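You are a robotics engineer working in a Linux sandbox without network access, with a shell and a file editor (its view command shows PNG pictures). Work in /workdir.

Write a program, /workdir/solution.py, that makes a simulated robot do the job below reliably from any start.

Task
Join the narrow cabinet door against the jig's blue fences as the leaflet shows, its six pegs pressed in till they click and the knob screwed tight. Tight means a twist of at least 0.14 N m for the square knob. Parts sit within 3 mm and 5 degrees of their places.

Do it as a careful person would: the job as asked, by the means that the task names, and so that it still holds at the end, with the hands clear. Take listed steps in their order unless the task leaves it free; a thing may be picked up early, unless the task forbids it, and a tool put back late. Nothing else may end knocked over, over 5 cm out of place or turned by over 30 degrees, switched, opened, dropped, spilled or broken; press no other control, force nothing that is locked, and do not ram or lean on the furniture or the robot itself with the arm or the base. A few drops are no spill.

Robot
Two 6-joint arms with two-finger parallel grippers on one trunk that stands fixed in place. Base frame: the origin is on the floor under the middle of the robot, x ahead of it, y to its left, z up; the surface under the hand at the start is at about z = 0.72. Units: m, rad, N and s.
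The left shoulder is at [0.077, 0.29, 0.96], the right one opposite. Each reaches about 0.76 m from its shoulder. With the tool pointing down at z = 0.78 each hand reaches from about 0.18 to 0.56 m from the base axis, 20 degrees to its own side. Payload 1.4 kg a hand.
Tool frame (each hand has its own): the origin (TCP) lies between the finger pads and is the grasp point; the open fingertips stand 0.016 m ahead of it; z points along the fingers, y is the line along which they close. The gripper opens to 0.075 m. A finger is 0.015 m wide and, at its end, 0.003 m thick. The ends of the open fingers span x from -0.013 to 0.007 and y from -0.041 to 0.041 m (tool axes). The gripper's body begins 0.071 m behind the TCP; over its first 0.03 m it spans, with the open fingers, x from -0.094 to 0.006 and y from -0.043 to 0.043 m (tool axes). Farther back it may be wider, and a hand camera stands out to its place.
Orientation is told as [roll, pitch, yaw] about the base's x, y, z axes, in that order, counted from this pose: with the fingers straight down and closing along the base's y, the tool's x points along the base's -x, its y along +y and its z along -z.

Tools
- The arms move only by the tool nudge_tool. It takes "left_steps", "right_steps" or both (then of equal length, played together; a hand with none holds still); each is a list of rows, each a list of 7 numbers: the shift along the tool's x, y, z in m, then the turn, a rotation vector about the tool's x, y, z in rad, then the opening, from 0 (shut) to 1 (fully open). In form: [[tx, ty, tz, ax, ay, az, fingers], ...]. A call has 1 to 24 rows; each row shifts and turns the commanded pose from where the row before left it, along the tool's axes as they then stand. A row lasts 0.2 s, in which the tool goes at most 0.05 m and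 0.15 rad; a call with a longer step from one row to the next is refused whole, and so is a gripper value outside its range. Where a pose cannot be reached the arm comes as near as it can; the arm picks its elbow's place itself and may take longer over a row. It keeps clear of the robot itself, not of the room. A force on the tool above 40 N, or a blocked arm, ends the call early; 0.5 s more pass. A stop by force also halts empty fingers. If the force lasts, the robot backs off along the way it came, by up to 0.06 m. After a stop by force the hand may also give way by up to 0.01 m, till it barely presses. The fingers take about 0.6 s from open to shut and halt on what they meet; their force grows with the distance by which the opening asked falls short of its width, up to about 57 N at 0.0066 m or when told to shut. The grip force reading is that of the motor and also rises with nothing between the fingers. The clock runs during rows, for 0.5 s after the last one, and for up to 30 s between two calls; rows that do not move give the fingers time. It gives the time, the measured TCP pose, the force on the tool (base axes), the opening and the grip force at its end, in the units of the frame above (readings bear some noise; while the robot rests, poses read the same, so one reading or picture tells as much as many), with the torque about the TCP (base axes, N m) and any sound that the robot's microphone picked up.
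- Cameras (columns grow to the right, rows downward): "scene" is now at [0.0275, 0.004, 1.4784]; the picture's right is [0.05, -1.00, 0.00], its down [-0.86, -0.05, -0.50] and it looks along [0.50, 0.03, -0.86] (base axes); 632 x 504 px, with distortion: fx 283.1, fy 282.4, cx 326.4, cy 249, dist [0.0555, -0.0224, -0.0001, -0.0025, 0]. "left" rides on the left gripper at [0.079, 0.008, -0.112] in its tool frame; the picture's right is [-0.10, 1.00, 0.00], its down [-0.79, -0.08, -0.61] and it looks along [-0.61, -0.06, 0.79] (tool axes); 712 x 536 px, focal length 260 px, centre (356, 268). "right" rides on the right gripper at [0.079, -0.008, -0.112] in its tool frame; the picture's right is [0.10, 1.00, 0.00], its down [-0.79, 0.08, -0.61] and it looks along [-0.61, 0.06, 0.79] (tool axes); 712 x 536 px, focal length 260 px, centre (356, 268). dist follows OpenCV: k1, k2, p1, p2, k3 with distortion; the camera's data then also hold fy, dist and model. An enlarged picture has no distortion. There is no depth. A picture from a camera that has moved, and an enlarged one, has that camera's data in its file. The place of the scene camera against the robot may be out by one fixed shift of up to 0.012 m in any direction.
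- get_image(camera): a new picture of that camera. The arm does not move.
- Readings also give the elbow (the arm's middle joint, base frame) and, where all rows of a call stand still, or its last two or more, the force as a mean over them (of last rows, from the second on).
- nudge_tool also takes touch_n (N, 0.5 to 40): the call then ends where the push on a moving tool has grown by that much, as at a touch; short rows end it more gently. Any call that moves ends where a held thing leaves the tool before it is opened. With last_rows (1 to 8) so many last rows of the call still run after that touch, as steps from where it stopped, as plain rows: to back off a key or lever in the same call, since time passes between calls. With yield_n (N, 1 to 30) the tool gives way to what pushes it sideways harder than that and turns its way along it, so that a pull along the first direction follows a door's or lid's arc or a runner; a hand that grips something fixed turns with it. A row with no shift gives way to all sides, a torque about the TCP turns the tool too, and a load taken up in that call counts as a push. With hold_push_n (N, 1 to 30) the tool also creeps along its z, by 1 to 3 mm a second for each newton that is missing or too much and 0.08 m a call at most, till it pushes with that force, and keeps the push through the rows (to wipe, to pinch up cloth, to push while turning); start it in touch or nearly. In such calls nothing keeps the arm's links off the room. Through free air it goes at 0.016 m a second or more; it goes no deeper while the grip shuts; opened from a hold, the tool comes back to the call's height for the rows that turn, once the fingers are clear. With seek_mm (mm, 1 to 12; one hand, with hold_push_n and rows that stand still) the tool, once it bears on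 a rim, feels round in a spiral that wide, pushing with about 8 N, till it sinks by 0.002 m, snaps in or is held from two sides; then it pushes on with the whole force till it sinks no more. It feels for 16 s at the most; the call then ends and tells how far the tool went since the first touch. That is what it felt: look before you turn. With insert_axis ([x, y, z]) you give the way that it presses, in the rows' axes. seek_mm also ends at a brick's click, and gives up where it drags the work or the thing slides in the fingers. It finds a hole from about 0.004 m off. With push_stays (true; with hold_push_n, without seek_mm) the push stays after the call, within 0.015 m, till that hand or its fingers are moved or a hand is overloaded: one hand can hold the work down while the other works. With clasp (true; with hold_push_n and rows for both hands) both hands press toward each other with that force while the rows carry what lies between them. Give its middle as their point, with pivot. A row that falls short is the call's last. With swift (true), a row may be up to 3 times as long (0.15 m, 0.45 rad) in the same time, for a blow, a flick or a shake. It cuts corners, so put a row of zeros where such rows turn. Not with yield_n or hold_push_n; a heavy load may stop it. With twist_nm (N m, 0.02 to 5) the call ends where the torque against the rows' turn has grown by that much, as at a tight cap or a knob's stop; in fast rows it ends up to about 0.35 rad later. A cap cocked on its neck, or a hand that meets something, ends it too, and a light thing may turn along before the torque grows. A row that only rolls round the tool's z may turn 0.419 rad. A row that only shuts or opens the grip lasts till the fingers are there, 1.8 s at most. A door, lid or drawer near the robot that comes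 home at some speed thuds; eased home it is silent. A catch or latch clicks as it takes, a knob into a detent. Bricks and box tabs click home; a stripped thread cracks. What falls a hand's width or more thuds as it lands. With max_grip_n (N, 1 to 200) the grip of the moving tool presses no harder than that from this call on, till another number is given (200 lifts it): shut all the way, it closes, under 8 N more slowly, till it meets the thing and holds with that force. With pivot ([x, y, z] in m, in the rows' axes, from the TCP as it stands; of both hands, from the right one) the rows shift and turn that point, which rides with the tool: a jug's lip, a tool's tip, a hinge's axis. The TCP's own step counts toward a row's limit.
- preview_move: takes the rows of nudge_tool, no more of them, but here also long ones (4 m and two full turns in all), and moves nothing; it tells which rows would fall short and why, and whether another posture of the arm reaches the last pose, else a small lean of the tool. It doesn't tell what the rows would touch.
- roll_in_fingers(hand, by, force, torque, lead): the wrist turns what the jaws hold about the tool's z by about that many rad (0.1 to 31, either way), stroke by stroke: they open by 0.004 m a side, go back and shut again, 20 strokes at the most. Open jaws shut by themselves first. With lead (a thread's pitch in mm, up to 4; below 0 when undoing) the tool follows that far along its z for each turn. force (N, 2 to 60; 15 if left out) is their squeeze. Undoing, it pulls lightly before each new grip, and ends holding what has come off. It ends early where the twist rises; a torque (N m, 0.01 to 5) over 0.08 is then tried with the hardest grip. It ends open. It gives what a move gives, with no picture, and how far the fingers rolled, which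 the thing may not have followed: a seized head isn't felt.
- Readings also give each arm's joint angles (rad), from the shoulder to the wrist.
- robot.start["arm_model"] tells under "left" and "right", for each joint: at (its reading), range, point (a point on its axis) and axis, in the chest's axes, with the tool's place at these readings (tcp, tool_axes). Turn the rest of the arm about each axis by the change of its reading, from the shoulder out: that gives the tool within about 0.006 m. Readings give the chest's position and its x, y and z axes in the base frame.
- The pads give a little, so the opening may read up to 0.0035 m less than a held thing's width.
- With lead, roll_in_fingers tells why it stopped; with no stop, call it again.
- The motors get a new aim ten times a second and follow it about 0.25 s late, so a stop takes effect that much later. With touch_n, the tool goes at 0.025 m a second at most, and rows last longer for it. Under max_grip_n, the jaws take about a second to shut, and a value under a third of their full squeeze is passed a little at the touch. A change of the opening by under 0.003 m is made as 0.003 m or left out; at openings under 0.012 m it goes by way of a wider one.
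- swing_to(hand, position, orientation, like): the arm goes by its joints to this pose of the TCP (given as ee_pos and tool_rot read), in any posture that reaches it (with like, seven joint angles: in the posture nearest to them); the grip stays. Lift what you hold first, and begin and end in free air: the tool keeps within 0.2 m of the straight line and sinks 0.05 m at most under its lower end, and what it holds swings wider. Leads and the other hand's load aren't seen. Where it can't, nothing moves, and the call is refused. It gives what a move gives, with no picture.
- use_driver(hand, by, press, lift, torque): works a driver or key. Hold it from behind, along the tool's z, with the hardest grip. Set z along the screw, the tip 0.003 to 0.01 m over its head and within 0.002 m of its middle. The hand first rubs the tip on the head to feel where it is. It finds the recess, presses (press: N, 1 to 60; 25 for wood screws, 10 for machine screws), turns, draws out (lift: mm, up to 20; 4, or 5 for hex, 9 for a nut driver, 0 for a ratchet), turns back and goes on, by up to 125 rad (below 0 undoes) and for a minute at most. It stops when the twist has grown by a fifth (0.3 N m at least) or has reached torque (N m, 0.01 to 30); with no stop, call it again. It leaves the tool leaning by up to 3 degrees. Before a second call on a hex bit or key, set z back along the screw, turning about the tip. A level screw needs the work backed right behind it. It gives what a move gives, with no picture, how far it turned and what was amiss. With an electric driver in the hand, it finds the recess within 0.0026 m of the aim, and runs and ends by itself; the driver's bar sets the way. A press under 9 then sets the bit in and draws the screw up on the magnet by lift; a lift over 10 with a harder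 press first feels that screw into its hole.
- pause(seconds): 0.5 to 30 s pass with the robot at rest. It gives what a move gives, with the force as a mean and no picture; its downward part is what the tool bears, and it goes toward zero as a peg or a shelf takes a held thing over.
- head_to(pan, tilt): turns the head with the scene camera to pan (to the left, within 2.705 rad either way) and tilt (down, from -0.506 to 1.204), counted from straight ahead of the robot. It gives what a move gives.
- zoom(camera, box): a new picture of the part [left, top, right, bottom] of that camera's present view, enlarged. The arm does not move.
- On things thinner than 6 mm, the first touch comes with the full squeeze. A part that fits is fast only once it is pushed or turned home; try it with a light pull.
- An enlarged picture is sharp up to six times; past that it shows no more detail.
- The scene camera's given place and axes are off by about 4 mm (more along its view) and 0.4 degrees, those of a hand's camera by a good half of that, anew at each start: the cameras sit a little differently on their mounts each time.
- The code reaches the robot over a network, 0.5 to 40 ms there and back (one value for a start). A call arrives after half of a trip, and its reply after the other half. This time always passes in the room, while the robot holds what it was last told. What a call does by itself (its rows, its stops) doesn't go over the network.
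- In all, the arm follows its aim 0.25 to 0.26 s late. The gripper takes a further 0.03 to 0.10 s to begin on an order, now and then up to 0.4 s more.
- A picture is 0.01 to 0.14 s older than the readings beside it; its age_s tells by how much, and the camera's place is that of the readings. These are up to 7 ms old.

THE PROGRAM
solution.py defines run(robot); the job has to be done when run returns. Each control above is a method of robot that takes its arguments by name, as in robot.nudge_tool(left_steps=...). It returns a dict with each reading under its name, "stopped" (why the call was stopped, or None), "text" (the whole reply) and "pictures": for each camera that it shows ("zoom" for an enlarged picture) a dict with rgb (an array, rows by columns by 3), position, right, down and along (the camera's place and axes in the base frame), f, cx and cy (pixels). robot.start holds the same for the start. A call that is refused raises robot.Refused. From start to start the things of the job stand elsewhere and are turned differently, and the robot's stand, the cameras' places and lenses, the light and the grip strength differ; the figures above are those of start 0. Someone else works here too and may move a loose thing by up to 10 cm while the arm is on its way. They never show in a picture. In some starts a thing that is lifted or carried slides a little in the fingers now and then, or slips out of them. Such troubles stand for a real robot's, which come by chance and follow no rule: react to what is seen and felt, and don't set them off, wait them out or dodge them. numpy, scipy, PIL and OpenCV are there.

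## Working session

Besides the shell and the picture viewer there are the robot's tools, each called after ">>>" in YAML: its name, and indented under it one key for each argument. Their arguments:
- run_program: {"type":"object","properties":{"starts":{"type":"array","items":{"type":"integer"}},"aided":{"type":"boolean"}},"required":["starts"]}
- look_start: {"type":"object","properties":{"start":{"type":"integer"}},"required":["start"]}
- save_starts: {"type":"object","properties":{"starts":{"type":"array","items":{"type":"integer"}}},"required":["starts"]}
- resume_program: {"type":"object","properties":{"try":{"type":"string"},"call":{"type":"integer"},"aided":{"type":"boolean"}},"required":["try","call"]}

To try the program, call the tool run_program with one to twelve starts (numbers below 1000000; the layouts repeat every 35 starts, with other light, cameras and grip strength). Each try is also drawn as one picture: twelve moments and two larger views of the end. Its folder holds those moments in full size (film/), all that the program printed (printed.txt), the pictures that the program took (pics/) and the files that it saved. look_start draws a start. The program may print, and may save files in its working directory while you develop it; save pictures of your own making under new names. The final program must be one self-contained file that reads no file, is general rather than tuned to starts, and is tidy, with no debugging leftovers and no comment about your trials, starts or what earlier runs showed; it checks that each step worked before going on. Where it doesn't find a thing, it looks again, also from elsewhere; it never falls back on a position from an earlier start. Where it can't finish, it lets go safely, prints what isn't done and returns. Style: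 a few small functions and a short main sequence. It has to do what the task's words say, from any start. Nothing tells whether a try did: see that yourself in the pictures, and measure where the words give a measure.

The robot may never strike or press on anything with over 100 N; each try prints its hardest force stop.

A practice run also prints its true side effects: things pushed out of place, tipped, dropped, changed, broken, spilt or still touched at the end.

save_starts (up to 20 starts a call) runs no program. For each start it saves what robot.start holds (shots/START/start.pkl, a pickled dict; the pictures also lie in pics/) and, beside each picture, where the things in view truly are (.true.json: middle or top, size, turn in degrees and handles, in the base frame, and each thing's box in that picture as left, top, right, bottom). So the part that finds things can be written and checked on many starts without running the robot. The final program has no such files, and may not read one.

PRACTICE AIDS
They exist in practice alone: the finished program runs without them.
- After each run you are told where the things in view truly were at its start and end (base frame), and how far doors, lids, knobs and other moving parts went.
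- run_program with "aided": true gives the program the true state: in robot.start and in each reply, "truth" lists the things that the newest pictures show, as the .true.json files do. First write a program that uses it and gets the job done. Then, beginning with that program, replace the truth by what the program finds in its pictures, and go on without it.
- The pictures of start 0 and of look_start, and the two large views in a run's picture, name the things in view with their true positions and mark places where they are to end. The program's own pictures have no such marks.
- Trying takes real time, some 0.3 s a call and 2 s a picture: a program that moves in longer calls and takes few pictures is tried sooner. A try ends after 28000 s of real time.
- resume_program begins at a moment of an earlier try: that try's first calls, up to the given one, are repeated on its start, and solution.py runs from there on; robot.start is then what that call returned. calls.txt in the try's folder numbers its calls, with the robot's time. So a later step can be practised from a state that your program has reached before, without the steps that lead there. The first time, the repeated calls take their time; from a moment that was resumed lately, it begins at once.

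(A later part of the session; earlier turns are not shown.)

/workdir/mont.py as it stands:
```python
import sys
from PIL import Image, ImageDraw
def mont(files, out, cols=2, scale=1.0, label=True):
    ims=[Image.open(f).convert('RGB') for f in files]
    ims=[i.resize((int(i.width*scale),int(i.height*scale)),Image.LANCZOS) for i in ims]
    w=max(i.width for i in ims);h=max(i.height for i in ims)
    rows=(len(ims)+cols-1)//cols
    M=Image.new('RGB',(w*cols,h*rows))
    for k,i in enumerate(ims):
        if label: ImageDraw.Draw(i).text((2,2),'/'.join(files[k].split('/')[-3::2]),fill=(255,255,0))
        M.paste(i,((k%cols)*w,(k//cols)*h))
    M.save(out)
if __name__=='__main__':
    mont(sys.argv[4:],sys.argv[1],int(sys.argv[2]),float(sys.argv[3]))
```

View /workdir/tmp/a.png

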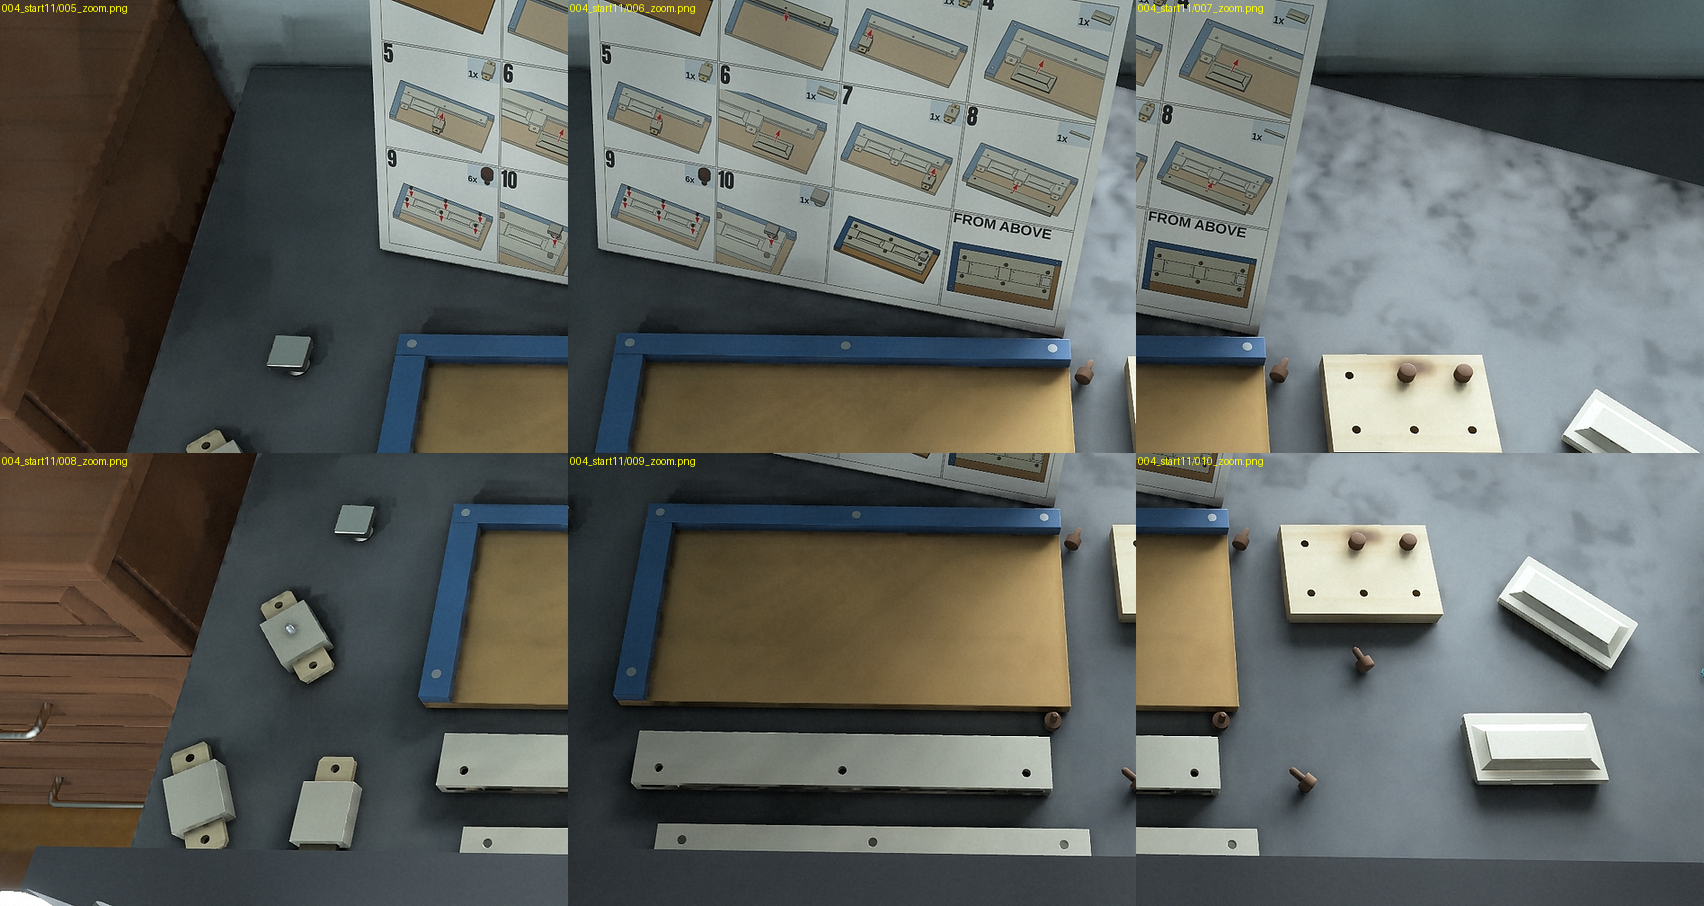

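```bash
cd /workdir
cat > solution.py <<'EOF'
import numpy as np, pickle
from scipy.spatial.transform import Rotation as Rot
R0=np.diag([-1.,1,-1])
def rot(rpy): return Rot.from_euler('xyz',rpy).as_matrix()@R0
def rpy(R): return Rot.from_matrix(R@R0).as_euler('xyz')
def run(robot):
    out=[]
    def show(tag,r,h="left"):
        print(tag,r["time"],r[h+"_ee_pos"],r[h+"_tool_rot"],r[h+"_ft_force"],r[h+"_joint angles"],r["stopped"],list(r["pictures"]))
    robot.swing_to(hand="right", position=[0.15,-0.55,1.02], orientation=[0,0,-0.9])
    r=robot.swing_to(hand="left", position=[0.5,0.1,0.85], orientation=[0,0,0]); show("swing",r)
    r=robot.nudge_tool(left_steps=[[0,0,0,0,0,0,1]]); show("zero",r); print(r["text"])
    r=robot.nudge_tool(left_steps=[[0,0,0,0,0,0,1]]); show("zero",r)
    for ax in range(3):
        for sg in (1,-1):
            for k in range(6):
                row=[0,0,0,0,0,0,1]; row[ax]=sg*0.001
                r=robot.nudge_tool(left_steps=[row]); show(f"ax{ax} {sg}",r)
    for k in range(3):
        r=robot.pause(seconds=1); show("pause",r)
    r=robot.nudge_tool(left_steps=[[0,0,0.02,0,0,0,1]]*2); show("down",r)
    for k in range(3):
        r=robot.pause(seconds=0.5); show("pause",r)
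    r=robot.nudge_tool(left_steps=[[0,0,-0.02,0,0,0,1]]*2); show("up",r)
    for k in range(3):
        r=robot.pause(seconds=0.5); show("pause",r)
    print(robot.preview_move(left_steps=[[-0.3,0,0,0,0,0,1]])["text"])
    robot.get_image(camera="left")
    robot.zoom(camera="scene", box=[240,130,380,260])
    robot.nudge_tool(left_steps=[[0,0,0,0,0,0,0]])
    robot.get_image(camera="left")
    robot.zoom(camera="left", box=[256,168,456,328])
EOF
```

```text
(no output)
```

>>> run_program:
  starts: [0]

```text
start 0: the program crashed; ended at 2 s after 2 calls; force stops 0; side effects: none; picture: runs/005_start0/film.png
truly, at the start (base frame, m): door stile middle [0.411, 0.11, 0.729], turned -90.0 degrees; door stile middle [0.344, 0.085, 0.729], turned 87.0 degrees; door rail middle [0.398, 0.464, 0.729], turned -99.0 degrees; door rail middle [0.378, 0.33, 0.729], turned -107.0 degrees; knob rail middle [0.51, 0.411, 0.735], turned 42.0 degrees; raised panel middle [0.399, -0.322, 0.729], turned -159.0 degrees; raised panel middle [0.452, -0.163, 0.729], turned -57.0 degrees; walnut peg middle [0.573, -0.091, 0.727], turned 126.0 degrees; walnut peg middle [0.55, -0.18, 0.737], turned -90.0 degrees; walnut peg middle [0.497, -0.301, 0.727], turned 64.0 degrees; walnut peg middle [0.61, -0.093, 0.727], turned -129.0 degrees; walnut peg middle [0.6, -0.18, 0.737], turned -90.0 degrees; walnut peg middle [0.6, -0.226, 0.737], turned -90.0 degrees; square knob middle [0.665, 0.387, 0.732], turned 21.0 degrees; peg holder middle [0.575, -0.18, 0.729], turned -90.0 degrees
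truly, at the end (base frame, m): door stile middle [0.411, 0.11, 0.729], turned -90.0 degrees; door stile middle [0.344, 0.085, 0.729], turned 87.0 degrees; door rail middle [0.398, 0.464, 0.729], turned -99.0 degrees; door rail middle [0.378, 0.33, 0.729], turned -107.0 degrees; knob rail middle [0.51, 0.411, 0.735], turned 42.0 degrees; raised panel middle [0.399, -0.322, 0.729], turned -159.0 degrees; raised panel middle [0.452, -0.163, 0.729], turned -57.0 degrees; walnut peg middle [0.573, -0.091, 0.727], turned 126.0 degrees; walnut peg middle [0.55, -0.18, 0.737], turned -90.0 degrees; walnut peg middle [0.497, -0.301, 0.727], turned 64.0 degrees; walnut peg middle [0.61, -0.093, 0.727], turned -129.0 degrees; walnut peg middle [0.6, -0.18, 0.737], turned -90.0 degrees; walnut peg middle [0.6, -0.226, 0.737], turned -90.0 degrees; square knob middle [0.665, 0.387, 0.732], turned 21.0 degrees
Traceback (most recent call last):
  File "solution.py", line 11, in run
    r=robot.swing_to(hand="left", position=[0.5,0.1,0.85], orientation=[0,0,0]); show("swing",r)
Refused: it found no way there; nothing moved
```

```bash
cd /workdir; cat > kin.py <<'EOF'
import numpy as np
from scipy.spatial.transform import Rotation as Rot
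R0=np.diag([-1.,1,-1])
def rot(rpy): return Rot.from_euler('xyz',rpy).as_matrix()@R0
def rpy(R): return Rot.from_matrix(R@R0).as_euler('xyz')
def rv(v): return Rot.from_rotvec(v).as_matrix()
def logR(R): return Rot.from_matrix(R).as_rotvec()
class Kin:
    def __init__(s,start,hand):
        m=start['arm_model'][hand]; k=[0,1,3,4,5,6]
        s.at=np.array(m['at'])[k]; s.rng=np.array(m['range'])[k]
        s.pt=np.array(m['point'])[k]+start['chest position']; s.ax=np.array(m['axis'])[k]
        s.ax/=np.linalg.norm(s.ax,axis=1)[:,None]
        s.tcp=np.array(m['tcp'])+start['chest position']; s.R=Rot.from_matrix(np.array(m['tool_axes']).T).as_matrix()
    def fk(s,q):
        R=np.eye(3);t=np.zeros(3);P=[];A=[]
        for i in range(6):
            P.append(R@s.pt[i]+t);A.append(R@s.ax[i])
            Ri=rv(s.ax[i]*(q[i]-s.at[i])); t=t+R@(s.pt[i]-Ri@s.pt[i]); R=R@Ri
        p=R@s.tcp+t; P=np.array(P);A=np.array(A)
        J=np.vstack([np.cross(A,p-P).T,A.T])
        return p,R@s.R,J,P
    def ik(s,p,R,q=None):
        q=(s.at if q is None else q).copy()
        for it in range(60):
            p1,R1,J,_=s.fk(q); e=np.r_[p-p1,0.2*logR(R@R1.T)]
            if np.linalg.norm(e)<1e-5: break
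            J=J.copy();J[3:]*=0.2
            d=np.linalg.solve(J.T@J+1e-5*np.eye(6),J.T@e); d*=min(1,0.4/np.abs(d).max())
            q=np.clip(q+d,s.rng[:,0],s.rng[:,1])
        return q,np.linalg.norm(e)
def toolR(yaw,tilt): return rv([0,0,yaw])@rv([0,-tilt,0])@R0
EOF
python3 - <<'EOF'
import pickle,numpy as np
from kin import *
np.set_printoptions(precision=3,suppress=True,linewidth=200)
s=pickle.load(open('shots/0/start.pkl','rb'))
K=Kin(s,'left')
p,R,J,P=K.fk(np.array([-0.654, 0.061, 1.684, 1.408, 1.583, -0.04])); print(p,rpy(R))
for st in range(1,6):
    s2=pickle.load(open(f'shots/{st}/start.pkl','rb'))
    q=np.array(s2['arm_model']['left']['at'])[[0,1,3,4,5,6]]
    p,R,J,P=K.fk(q); print(p-s2['left_ee_pos'],rpy(R)-s2['left_tool_rot'])
for tilt in (0,15,30,45,55):
    print('tilt',tilt)
    for r in (0.1,0.15,0.2,0.3,0.4,0.45,0.5,0.55,0.6,0.65,0.7):
        q,e=K.ik(np.array([0.06+r,0.3,0.76]),toolR(0,np.radians(tilt)),np.array([0,0.5,1.5,1.,1.57,0]))
        if e<1e-3: print('  ',r,q)
EOF
```

```text
[0.249 0.449 1.   ] [0.012 0.012 0.614]
[-0. -0. -0.] [-0.001  0.    -0.001]
[ 0. -0.  0.] [-0. -0. -0.]
[-0. -0.  0.] [ 0.     0.001 -0.001]
[-0. -0.  0.] [0.001 0.001 0.   ]
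[ 0. -0. -0.] [ 0.001 -0.001 -0.   ]
tilt 0
   0.1 [-0.001  0.027  2.873  0.241  1.571 -0.001]
   0.15 [-0.001  0.187  2.677  0.278  1.571 -0.001]
   0.2 [-0.001  0.324  2.47   0.347  1.571 -0.001]
   0.3 [-0.001  0.589  2.013  0.54   1.571 -0.001]
   0.4 [-0.     0.891  1.442  0.809  1.571 -0.001]
   0.45 [-0.     1.097  1.038  1.007  1.571 -0.   ]
tilt 15
   0.15 [-0.001 -0.049  2.921  0.008  1.57  -0.001]
   0.2 [-0.001  0.129  2.728  0.023  1.571 -0.001]
   0.3 [-0.001  0.409  2.31   0.161  1.571 -0.001]
   0.4 [-0.     0.682  1.823  0.374  1.571 -0.001]
   0.45 [-0.     0.837  1.53   0.512  1.571 -0.   ]
   0.5 [-0.     1.027  1.162  0.69   1.571 -0.   ]
   0.55 [-0.     1.363  0.492  1.025  1.571 -0.   ]
tilt 30
   0.2 [-0.001  0.013  2.985 -0.38   1.57  -0.001]
   0.3 [-0.001  0.301  2.586 -0.269  1.57  -0.001]
   0.4 [-0.001  0.55   2.145 -0.077  1.571 -0.001]
   0.45 [-0.     0.681  1.896  0.04   1.571 -0.   ]
   0.5 [-0.     0.827  1.615  0.176  1.571 -0.   ]
   0.55 [-0.     1.     1.273  0.345  1.571 -0.   ]
   0.6 [-0.     1.256  0.761  0.601  1.571 -0.   ]
tilt 45
   0.3 [-0.001  0.349  2.83  -0.822  1.57  -0.001]
   0.4 [-0.001  0.525  2.41  -0.579  1.57  -0.001]
   0.45 [-0.001  0.629  2.184 -0.457  1.57  -0.   ]
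   0.5 [-0.     0.745  1.938 -0.327  1.57  -0.   ]
   0.55 [-0.     0.877  1.662 -0.183  1.571 -0.   ]
   0.6 [-0.     1.036  1.332 -0.013  1.571 -0.   ]
   0.65 [-0.     1.263  0.866  0.227  1.571 -0.   ]
tilt 55
   0.3 [-0.001  0.556  2.949 -1.323  1.57  -0.001]
   0.4 [-0.001  0.594  2.545 -0.958  1.57  -0.   ]
   0.45 [-0.001  0.667  2.328 -0.813  1.57  -0.   ]
   0.5 [-0.     0.758  2.097 -0.673  1.57  -0.   ]
   0.55 [-0.     0.866  1.842 -0.527  1.57  -0.   ]
   0.6 [-0.     0.997  1.552 -0.367  1.57  -0.   ]
   0.65 [-0.     1.165  1.19  -0.173  1.571 -0.   ]
   0.7 [-0.     1.459  0.574  0.149  1.571 -0.   ]
```

```bash
cd /workdir; sed -i 's/position=\[0.5,0.1,0.85\], orientation=\[0,0,0\]/position=[0.5,0.1,0.83], orientation=[0,-0.4,0]/' solution.py; sed -i 's/\[240,130,380,260\]/[180,100,380,260]/' solution.py
```

```text
(no output)
```

>>> run_program:
  starts: [0]

```text
start 0: the program ran to its end; ended at 44 s after 57 calls; force stops 0; side effects: none; picture: runs/006_start0/film.png
truly, at the start (base frame, m): door stile middle [0.411, 0.11, 0.729], turned -90.0 degrees; door stile middle [0.344, 0.085, 0.729], turned 87.0 degrees; door rail middle [0.398, 0.464, 0.729], turned -99.0 degrees; door rail middle [0.378, 0.33, 0.729], turned -107.0 degrees; knob rail middle [0.51, 0.411, 0.735], turned 42.0 degrees; raised panel middle [0.399, -0.322, 0.729], turned -159.0 degrees; raised panel middle [0.452, -0.163, 0.729], turned -57.0 degrees; walnut peg middle [0.573, -0.091, 0.727], turned 126.0 degrees; walnut peg middle [0.55, -0.18, 0.737], turned -90.0 degrees; walnut peg middle [0.497, -0.301, 0.727], turned 64.0 degrees; walnut peg middle [0.61, -0.093, 0.727], turned -129.0 degrees; walnut peg middle [0.6, -0.18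, 0.737], turned -90.0 degrees; walnut peg middle [0.6, -0.226, 0.737], turned -90.0 degrees; square knob middle [0.665, 0.387, 0.732], turned 21.0 degrees; peg holder middle [0.575, -0.18, 0.729], turned -90.0 degrees
truly, at the end (base frame, m): door stile middle [0.411, 0.11, 0.729], turned -90.0 degrees; door stile middle [0.344, 0.085, 0.729], turned 87.0 degrees; door rail middle [0.378, 0.33, 0.729], turned -107.0 degrees; knob rail middle [0.51, 0.411, 0.735], turned 42.0 degrees; raised panel middle [0.399, -0.322, 0.729], turned -159.0 degrees; raised panel middle [0.452, -0.163, 0.729], turned -57.0 degrees; walnut peg middle [0.573, -0.091, 0.727], turned 126.0 degrees; walnut peg middle [0.55, -0.18, 0.737], turned -90.0 degrees; walnut peg middle [0.497, -0.301, 0.727], turned 64.0 degrees; walnut peg middle [0.61, -0.093, 0.727], turned -129.0 degrees; walnut peg middle [0.6, -0.18, 0.737], turned -90.0 degrees; walnut peg middle [0.6, -0.226, 0.737], turned -90.0 degrees; square knob middle [0.665, 0.387, 0.732], turned 21.0 degrees; leaflet middle [0.777, 0.078, 0.853], turned -93.0 degrees; peg holder middle [0.575, -0.18, 0.729], turned -90.0 degrees
-0.396, 0.002] [-1.2, 0.2, 1.5] [0.447, 0.75, 0.0, 1.414, 0.616, 1.735, 0.417] None []
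ax2 -1 26.7 [0.5008, 0.0992, 0.8259] [-0.004, -0.396, 0.0] [-0.6, 0.1, 0.0] [0.447, 0.75, 0.0, 1.414, 0.616, 1.735, 0.417] None []
ax2 -1 27.4 [0.5008, 0.0988, 0.8263] [-0.004, -0.396, 0.0] [0.7, -0.5, -0.9] [0.449, 0.75, 0.0, 1.414, 0.616, 1.735, 0.417] None []
ax2 -1 28.1 [0.5006, 0.0992, 0.8264] [-0.004, -0.396, 0.0] [1.3, -0.5, -0.3] [0.447, 0.749, 0.0, 1.415, 0.616, 1.735, 0.417] None []
ax2 -1 28.8 [0.5005, 0.0997, 0.8264] [-0.004, -0.396, 0.0] [2.3, -0.7, 0.4] [0.447, 0.749, 0.0, 1.415, 0.616, 1.735, 0.417] None []
ax2 -1 29.6 [0.5004, 0.0992, 0.8265] [-0.004, -0.396, 0.0] [1.1, -0.1, -0.4] [0.449, 0.749, 0.0, 1.415, 0.616, 1.735, 0.417] None []
ax2 -1 30.3 [0.5005, 0.0995, 0.8268] [-0.004, -0.396, 0.0] [1.4, -0.8, -0.3] [0.447, 0.749, 0.0, 1.415, 0.616, 1.735, 0.417] None []
pause 31.8 [0.5005, 0.0995, 0.8269] [-0.004, -0.396, 0.0] [2.0, -0.9, 0.9] [0.447, 0.747, 0.0, 1.415, 0.616, 1.735, 0.417] None []
pause 33.3 [0.5006, 0.0994, 0.8272] [-0.004, -0.396, 0.0] [1.8, -0.4, -0.2] [0.447, 0.747, 0.0, 1.415, 0.616, 1.735, 0.417] None []
pause 34.8 [0.5006, 0.0994, 0.8273] [-0.004, -0.396, 0.0] [1.2, 0.2, -0.6] [0.447, 0.747, 0.0, 1.415, 0.616, 1.735, 0.417] None []
down 35.7 [0.511, 0.1011, 0.7939] [0.002, -0.387, 0.007] [-2.9, 1.1, -0.1] [0.435, 0.841, 0.0, 1.386, 0.562, 1.735, 0.414] None []
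pause 36.8 [0.513, 0.1003, 0.7939] [-0.002, -0.393, 0.009] [-1.7, 1.1, -0.2] [0.435, 0.843, 0.0, 1.382, 0.557, 1.735, 0.414] None []
pause 37.8 [0.5131, 0.1003, 0.7939] [-0.002, -0.393, 0.009] [-1.8, 1.2, 0.5] [0.435, 0.845, 0.0, 1.382, 0.557, 1.735, 0.414] None []
pause 38.8 [0.5132, 0.1003, 0.7939] [-0.002, -0.393, 0.009] [-2.0, 0.4, 0.0] [0.435, 0.845, 0.0, 1.382, 0.557, 1.735, 0.414] None []
up 39.7 [0.5033, 0.0982, 0.8272] [-0.009, -0.406, 0.0] [1.6, -1.4, -0.4] [0.447, 0.749, 0.0, 1.414, 0.606, 1.735, 0.414] None []
pause 40.7 [0.5011, 0.0988, 0.8267] [-0.004, -0.4, -0.002] [2.1, -0.4, -0.3] [0.449, 0.749, 0.0, 1.415, 0.613, 1.735, 0.414] None []
pause 41.7 [0.5011, 0.0988, 0.8267] [-0.004, -0.4, -0.002] [2.1, -0.2, 0.1] [0.449, 0.749, 0.0, 1.415, 0.613, 1.735, 0.414] None []
pause 42.7 [0.501, 0.0988, 0.8268] [-0.004, -0.4, -0.002] [0.6, 0.4, -0.6] [0.449, 0.749, 0.0, 1.415, 0.613, 1.735, 0.414] None []
left hand would fall short: row 1 (row 1: the arm can't take that pose from this posture; short by 0.205 m and 0.0 rad; no clear posture reaches the last pose from here)
```

```bash
cd /workdir; head -62 runs/006_start0/printed.txt | cut -c1-150; ls runs/006_start0/pics/*.png; python3 mont.py tmp/a.png 2 1.0 $(ls runs/006_start0/pics/*.png | tail -4)
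```

```text
swing 2.8 [0.4875, 0.1023, 0.8297] [0.007, -0.346, 0.0] [-1.2, 0.4, -1.0] [0.449, 0.738, 0.0, 1.412, 0.682, 1.724, 0.426] None []
zero 3.5 [0.4982, 0.0989, 0.8307] [-0.007, -0.391, 0.005] [0.9, -0.7, 0.9] [0.449, 0.738, 0.0, 1.414, 0.632, 1.733, 0.422] None []
time: 3.5
left_ee_pos: [0.4982, 0.0989, 0.8307]
left_tool_rot: [-0.007, -0.391, 0.005]
left_ft_force: [0.9, -0.7, 0.9]
left_mean force: [-0.28, -0.29, 0.26]
left_moment: [0.01, 0.04, 0.01]
left_width: 0.075
left_grip_force: 0.0
left_joint angles: [0.449, 0.738, 0.0, 1.414, 0.632, 1.733, 0.422]
left_elbow: [0.2379, 0.214, 1.155]
right_ee_pos: [0.1502, -0.5514, 1.0192]
right_tool_rot: [-0.005, -0.002, -0.906]
right_ft_force: [0.4, -0.1, -0.1]
right_mean force: [0.27, -0.35, -0.16]
right_moment: [-0.01, 0.02, -0.02]
right_width: 0.075
right_grip_force: 0.1
right_joint angles: [-1.18, 0.148, 0.0, 1.508, 1.482, 1.574, -0.272]
right_elbow: [0.083, -0.3549, 1.221]
left joints allow a turn about the tool's z of: [2.443, -1.571]
chest position: [0.0, -0.0002, 0.96]
chest axes: [[1.0, 0.0, 0.0], [0.0, 1.0, 0.0], [0.0, 0.0, 1.0]]
head pan, tilt: [0.054, 1.042]
zero 4.2 [0.4982, 0.0989, 0.8306] [-0.007, -0.391, 0.005] [0.0, -0.3, -0.2] [0.449, 0.738, 0.0, 1.415, 0.63, 1.733, 0.422] None []
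ax0 1 5.0 [0.4968, 0.0991, 0.8291] [-0.005, -0.389, 0.004] [0.7, -1.4, 0.5] [0.45, 0.738, 0.0, 1.421, 0.628, 1.733, 0.424] None []
ax0 1 5.7 [0.4968, 0.0986, 0.829] [-0.005, -0.389, 0.004] [0.5, -0.1, 0.4] [0.45, 0.738, 0.0, 1.421, 0.627, 1.733, 0.424] None []
ax0 1 6.4 [0.4955, 0.0993, 0.8273] [-0.003, -0.386, 0.002] [1.9, -0.1, -0.4] [0.45, 0.738, 0.0, 1.429, 0.623, 1.733, 0.424] None []
ax0 1 7.1 [0.4941, 0.0992, 0.8256] [-0.002, -0.384, 0.0] [2.4, -1.3, -1.1] [0.452, 0.737, 0.0, 1.436, 0.618, 1.735, 0.424] None []
ax0 1 7.9 [0.4935, 0.1, 0.8248] [-0.002, -0.384, 0.002] [2.0, -1.4, -0.9] [0.452, 0.735, 0.0, 1.443, 0.613, 1.735, 0.424] None []
ax0 1 8.6 [0.4927, 0.0999, 0.8246] [-0.002, -0.384, 0.0] [2.9, -1.5, 0.5] [0.454, 0.733, 0.0, 1.449, 0.611, 1.735, 0.424] None []
ax0 -1 9.3 [0.4926, 0.1001, 0.825] [-0.002, -0.386, 0.0] [1.2, -0.5, -0.5] [0.452, 0.731, 0.0, 1.45, 0.609, 1.735, 0.424] None []
ax0 -1 10.0 [0.4938, 0.1, 0.826] [-0.003, -0.388, 0.002] [0.3, 0.5, -1.3] [0.452, 0.731, 0.0, 1.447, 0.609, 1.735, 0.424] None []
ax0 -1 10.8 [0.495, 0.0995, 0.8268] [-0.005, -0.391, 0.003] [-0.2, 0.7, -0.1] [0.45, 0.731, 0.0, 1.443, 0.609, 1.735, 0.424] None []
ax0 -1 11.5 [0.4976, 0.0985, 0.829] [-0.009, -0.398, 0.005] [-1.6, 0.0, -0.1] [0.45, 0.733, 0.0, 1.435, 0.609, 1.735, 0.424] None []
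ax0 -1 12.2 [0.5003, 0.0974, 0.8308] [-0.012, -0.405, 0.007] [-2.4, 0.6, 0.2] [0.45, 0.735, 0.0, 1.424, 0.611, 1.735, 0.424] None []
ax0 -1 12.9 [0.5014, 0.0975, 0.8315] [-0.012, -0.406, 0.007] [-2.7, 1.1, 0.5] [0.449, 0.737, 0.0, 1.419, 0.614, 1.735, 0.422] None []
ax1 1 13.7 [0.5013, 0.0983, 0.8313] [-0.012, -0.405, 0.009] [0.6, -0.3, 0.5] [0.449, 0.737, 0.0, 1.419, 0.614, 1.735, 0.422] None []
ax1 1 14.4 [0.5014, 0.0986, 0.8315] [-0.012, -0.405, 0.009] [-0.1, -0.7, 0.6] [0.447, 0.737, 0.0, 1.419, 0.614, 1.735, 0.422] None []
ax1 1 15.1 [0.501, 0.1012, 0.8306] [-0.008, -0.401, 0.011] [0.8, -1.0, -0.6] [0.443, 0.735, 0.0, 1.422, 0.614, 1.735, 0.421] None []
ax1 1 15.8 [0.5002, 0.1027, 0.8299] [-0.007, -0.398, 0.009] [0.5, -1.2, -0.7] [0.442, 0.735, 0.0, 1.428, 0.614, 1.735, 0.419] None []
ax1 1 16.5 [0.5002, 0.1031, 0.8298] [-0.007, -0.398, 0.009] [0.2, 0.0, -0.9] [0.44, 0.735, 0.0, 1.428, 0.614, 1.735, 0.419] None []
ax1 1 17.3 [0.4994, 0.1053, 0.8286] [-0.004, -0.394, 0.009] [1.5, -1.7, -0.3] [0.436, 0.733, 0.0, 1.433, 0.614, 1.735, 0.415] None []
ax1 -1 18.0 [0.4994, 0.1047, 0.8284] [-0.004, -0.394, 0.007] [0.3, 0.3, -0.1] [0.438, 0.735, 0.0, 1.431, 0.614, 1.735, 0.415] None []
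ax1 -1 18.7 [0.499, 0.1033, 0.8287] [-0.003, -0.394, 0.005] [0.9, -0.4, -0.6] [0.442, 0.735, 0.0, 1.431, 0.614, 1.735, 0.415] None []
ax1 -1 19.4 [0.4991, 0.1025, 0.8288] [-0.003, -0.396, 0.003] [0.5, 1.0, -0.1] [0.443, 0.735, 0.0, 1.429, 0.614, 1.735, 0.415] None []
ax1 -1 20.2 [0.4996, 0.1023, 0.8292] [-0.005, -0.398, 0.003] [-1.4, 0.2, -0.1] [0.443, 0.735, 0.0, 1.428, 0.614, 1.735, 0.415] None []
ax1 -1 20.9 [0.4997, 0.1007, 0.83] [-0.005, -0.399, 0.003] [-1.3, 1.0, -0.6] [0.445, 0.735, 0.0, 1.426, 0.614, 1.735, 0.415] None []
ax1 -1 21.6 [0.5012, 0.0989, 0.8314] [-0.008, -0.405, 0.002] [-2.5, 1.6, 0.2] [0.447, 0.737, 0.0, 1.419, 0.616, 1.735, 0.417] None []
ax2 1 22.3 [0.5021, 0.0987, 0.8312] [-0.008, -0.405, 0.002] [-1.5, 0.8, -0.4] [0.447, 0.74, 0.0, 1.414, 0.616, 1.735, 0.417] None []
ax2 1 23.1 [0.5015, 0.0987, 0.8305] [-0.007, -0.403, 0.002] [-2.1, 1.0, -0.4] [0.447, 0.742, 0.0, 1.414, 0.616, 1.735, 0.417] None []
ax2 1 23.8 [0.5017, 0.0991, 0.8288] [-0.007, -0.4, 0.002] [-1.2, 1.8, -0.4] [0.447, 0.745, 0.0, 1.414, 0.616, 1.735, 0.417] None []
ax2 1 24.5 [0.5017, 0.0993, 0.8287] [-0.007, -0.4, 0.002] [-1.0, 0.5, 0.1] [0.447, 0.745, 0.0, 1.414, 0.616, 1.735, 0.417] None []
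ax2 1 25.2 [0.501, 0.0987, 0.8273] [-0.005, -0.398, 0.0] [-1.8, 2.1, 0.7] [0.447, 0.749, 0.0, 1.414, 0.616, 1.735, 0.417] None []
ax2 1 25.9 [0.5009, 0.0995, 0.826] [-0.004, -0.396, 0.002] [-1.2, 0.2, 1.5] [0.447, 0.75, 0.0, 1.414, 0.616, 1.735, 0.417] None []
ax2 -1 26.7 [0.5008, 0.0992, 0.8259] [-0.004, -0.396, 0.0] [-0.6, 0.1, 0.0] [0.447, 0.75, 0.0, 1.414, 0.616, 1.735, 0.417] None []
ax2 -1 27.4 [0.5008, 0.0988, 0.8263] [-0.004, -0.396, 0.0] [0.7, -0.5, -0.9] [0.449, 0.75, 0.0, 1.414, 0.616, 1.735, 0.417] None []
ax2 -1 28.1 [0.5006, 0.0992, 0.8264] [-0.004, -0.396, 0.0] [1.3, -0.5, -0.3] [0.447, 0.749, 0.0, 1.415, 0.616, 1.735, 0.417] None []
ax2 -1 28.8 [0.5005, 0.0997, 0.8264] [-0.004, -0.396, 0.0] [2.3, -0.7, 0.4] [0.447, 0.749, 0.0, 1.415, 0.616, 1.735, 0.417] None []
ax2 -1 29.6 [0.5004, 0.0992, 0.8265] [-0.004, -0.396, 0.0] [1.1, -0.1, -0.4] [0.449, 0.749, 0.0, 1.415, 0.616, 1.735, 0.417] None []
ax2 -1 30.3 [0.5005, 0.0995, 0.8268] [-0.004, -0.396, 0.0] [1.4, -0.8, -0.3] [0.447, 0.749, 0.0, 1.415, 0.616, 1.735, 0.417] None []
runs/006_start0/pics/000_left.png
runs/006_start0/pics/000_right.png
runs/006_start0/pics/000_scene.png
runs/006_start0/pics/060_left.png
runs/006_start0/pics/061_zoom.png
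runs/006_start0/pics/064_left.png
runs/006_start0/pics/065_zoom.png
```

View /workdir/tmp/a.png

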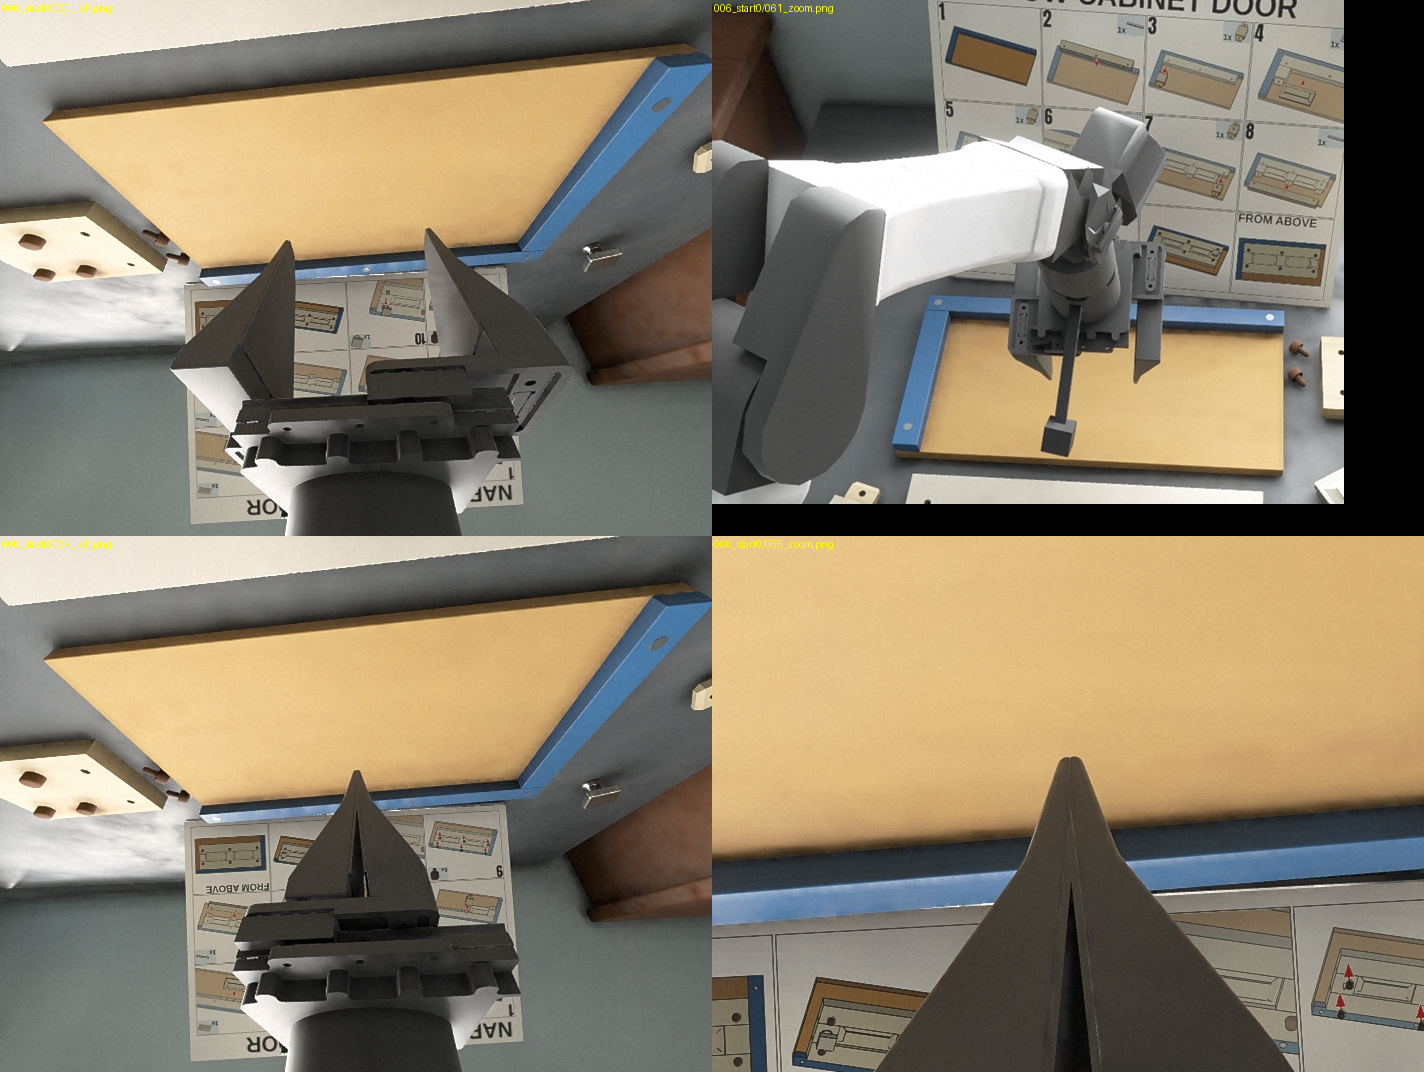

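```bash
cd /workdir; cat > lib0.py <<'EOF'
def pix(p,P):
    d=np.array(P,float)-p["position"]
    return np.array([p["cx"]+p["f"]*(d@p["right"])/(d@p["along"]), p["cy"]+p["f"]*(d@p["down"])/(d@p["along"])])
def zoomat(robot,cam,p,P,k):
    h,w=p["rgb"].shape[:2]; c=pix(p,P); a=np.array([w,h])/k/2
    c=np.clip(c,a,np.array([w,h])-a)
    return robot.zoom(camera=cam,box=[float(v) for v in np.r_[c-a,c+a]])["pictures"]["zoom"]
def swing(robot,hand,p,R):
    robot.swing_to(hand=hand,position=[float(v) for v in p],orientation=[float(v) for v in rpy(R)])
    return robot.pause(seconds=0.5)
EOF
cat kin.py lib0.py > solution.py; cat >> solution.py <<'EOF'
import pickle
def run(robot):
    out={}
    d=np.radians
    swing(robot,"left",[0.15,0.55,1.02],toolR(0.9,0)); swing(robot,"right",[0.15,-0.55,1.02],toolR(-0.9,0))
    p=robot.get_image(camera="scene")["pictures"]["scene"]
    for n,P in dict(jl=[0.54,0.22,0.73],jm=[0.54,0.1,0.73],jr=[0.54,-0.02,0.73],rail=[0.39,0.39,0.73],krail=[0.56,0.4,0.73],pan=[0.44,-0.24,0.73],hold=[0.57,-0.16,0.73],sl=[0.38,0.2,0.73],sr=[0.38,0.0,0.73]).items():
        out["s_"+n]=zoomat(robot,"scene",p,P,6)
    def view(n,hand,P,yaw,tilt,off,k):
        R=toolR(d(yaw),d(tilt))
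        try: r=swing(robot,hand,np.array(P)+off,R)
        except robot.Refused as e: print(n,e); return
        p=robot.get_image(camera=hand)["pictures"][hand]; out[n+"_full"]=p
        out[n]=zoomat(robot,hand,p,P,k); out[n]["r"]={a:b for a,b in r.items() if a!="pictures"}
    view("rail_top","left",[0.378,0.33,0.73],0,-25,[0.02,0,0.06],2.5)
    view("rail_side","left",[0.378,0.33,0.73],70,35,[0.0,0.04,0.07],2.5)
    view("rail_end","left",[0.378,0.33,0.73],-17,35,[0.04,0,0.07],2.5)
    view("knob","left",[0.665,0.387,0.73],10,40,[-0.0,0,0.06],5)
    view("krail","left",[0.51,0.411,0.73],40,35,[0.03,0.02,0.07],3)
    view("stile","left",[0.39,0.24,0.73],0,15,[0.03,0,0.07],2.5)
    swing(robot,"left",[0.15,0.55,1.02],toolR(0.9,0))
    view("pan_top","right",[0.399,-0.322,0.73],0,-25,[0.02,0,0.06],2)
    view("pan_end","right",[0.399,-0.322,0.73],21,40,[0.03,0,0.08],2.5)
    view("pan_side","right",[0.399,-0.322,0.73],-69,40,[0.0,-0.03,0.08],2)
    view("peg","right",[0.497,-0.301,0.727],60,15,[0.0,0,0.04],6)
    view("peg2","right",[0.497,-0.301,0.727],-26,15,[0.0,0,0.04],6)
    view("hold","right",[0.575,-0.2,0.74],10,40,[0.0,0,0.05],3)
    # fingers from the other camera
    swing(robot,"right",[0.35,-0.05,0.86],toolR(d(90),d(50)))
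    swing(robot,"left",[0.35,0.03,0.84],toolR(0,0))
    robot.nudge_tool(left_steps=[[0,0,0,0,0,0,0.2]])
    p=robot.get_image(camera="right")["pictures"]["right"]; out["fing_full"]=p
    out["fing"]=zoomat(robot,"right",p,[0.35,0.03,0.87],3)
    pickle.dump(out,open("out.pkl","wb"))
EOF
sed -i 's/\[0.35,-0.05,0.86\],toolR(d(90),d(50))/[0.35,-0.12,0.82],toolR(d(90),d(40))/' solution.py
```

```text
(no output)
```

>>> run_program:
  starts: [0]

```text
start 0: the program ran to its end; ended at 43 s after 71 calls; force stops 0; side effects: none; picture: runs/007_start0/film.png
truly, at the start (base frame, m): door stile middle [0.411, 0.11, 0.729], turned -90.0 degrees; door stile middle [0.344, 0.085, 0.729], turned 87.0 degrees; door rail middle [0.398, 0.464, 0.729], turned -99.0 degrees; door rail middle [0.378, 0.33, 0.729], turned -107.0 degrees; knob rail middle [0.51, 0.411, 0.735], turned 42.0 degrees; raised panel middle [0.399, -0.322, 0.729], turned -159.0 degrees; raised panel middle [0.452, -0.163, 0.729], turned -57.0 degrees; walnut peg middle [0.573, -0.091, 0.727], turned 126.0 degrees; walnut peg middle [0.55, -0.18, 0.737], turned -90.0 degrees; walnut peg middle [0.497, -0.301, 0.727], turned 64.0 degrees; walnut peg middle [0.61, -0.093, 0.727], turned -129.0 degrees; walnut peg middle [0.6, -0.18, 0.737], turned -90.0 degrees; walnut peg middle [0.6, -0.226, 0.737], turned -90.0 degrees; square knob middle [0.665, 0.387, 0.732], turned 21.0 degrees; peg holder middle [0.575, -0.18, 0.729], turned -90.0 degrees
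truly, at the end (base frame, m): door stile middle [0.411, 0.11, 0.729], turned -90.0 degrees; door stile middle [0.344, 0.085, 0.729], turned 87.0 degrees; door rail middle [0.398, 0.464, 0.729], turned -99.0 degrees; door rail middle [0.378, 0.33, 0.729], turned -107.0 degrees; knob rail middle [0.51, 0.411, 0.735], turned 42.0 degrees; raised panel middle [0.399, -0.322, 0.729], turned -159.0 degrees; raised panel middle [0.452, -0.163, 0.729], turned -57.0 degrees; walnut peg middle [0.573, -0.091, 0.727], turned 126.0 degrees; walnut peg middle [0.55, -0.18, 0.737], turned -90.0 degrees; walnut peg middle [0.61, -0.093, 0.727], turned -129.0 degrees; walnut peg middle [0.6, -0.18, 0.737], turned -90.0 degrees; square knob middle [0.665, 0.387, 0.732], turned 21.0 degrees; peg holder middle [0.575, -0.18, 0.729], turned -90.0 degrees; leaflet middle [0.777, 0.078, 0.853], turned -93.0 degrees
```

```bash
cd /workdir; cat > dump.py <<'EOF'
import sys,pickle
from PIL import Image, ImageDraw
def show(pics,out,cols=3,scale=1.0):
    ims=[(n,Image.fromarray(p['rgb'] if isinstance(p,dict) else p)) for n,p in pics]
    ims=[(n,i.resize((int(i.width*scale),int(i.height*scale)),Image.LANCZOS)) for n,i in ims]
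    w=max(i.width for n,i in ims);h=max(i.height for n,i in ims)
    M=Image.new('RGB',(w*min(cols,len(ims)),h*((len(ims)+cols-1)//cols)))
    for k,(n,i) in enumerate(ims):
        ImageDraw.Draw(i).text((2,2),str(n),fill=(255,0,255)); M.paste(i,((k%cols)*w,(k//cols)*h))
    M.save(out)
if __name__=='__main__':
    o=pickle.load(open(sys.argv[1],'rb'))
    show([(n,o[n]) for n in sys.argv[5:]],sys.argv[2],int(sys.argv[3]),float(sys.argv[4]))
EOF
python3 dump.py runs/007_start0/out.pkl tmp/a.png 3 0.85 rail_top rail_side rail_end knob krail stile; python3 dump.py runs/007_start0/out.pkl tmp/b.png 3 0.85 pan_top pan_end pan_side peg peg2 hold;  python3 dump.py runs/007_start0/out.pkl tmp/c.png 2 1 fing_full fing
```

```text
(no output)
```

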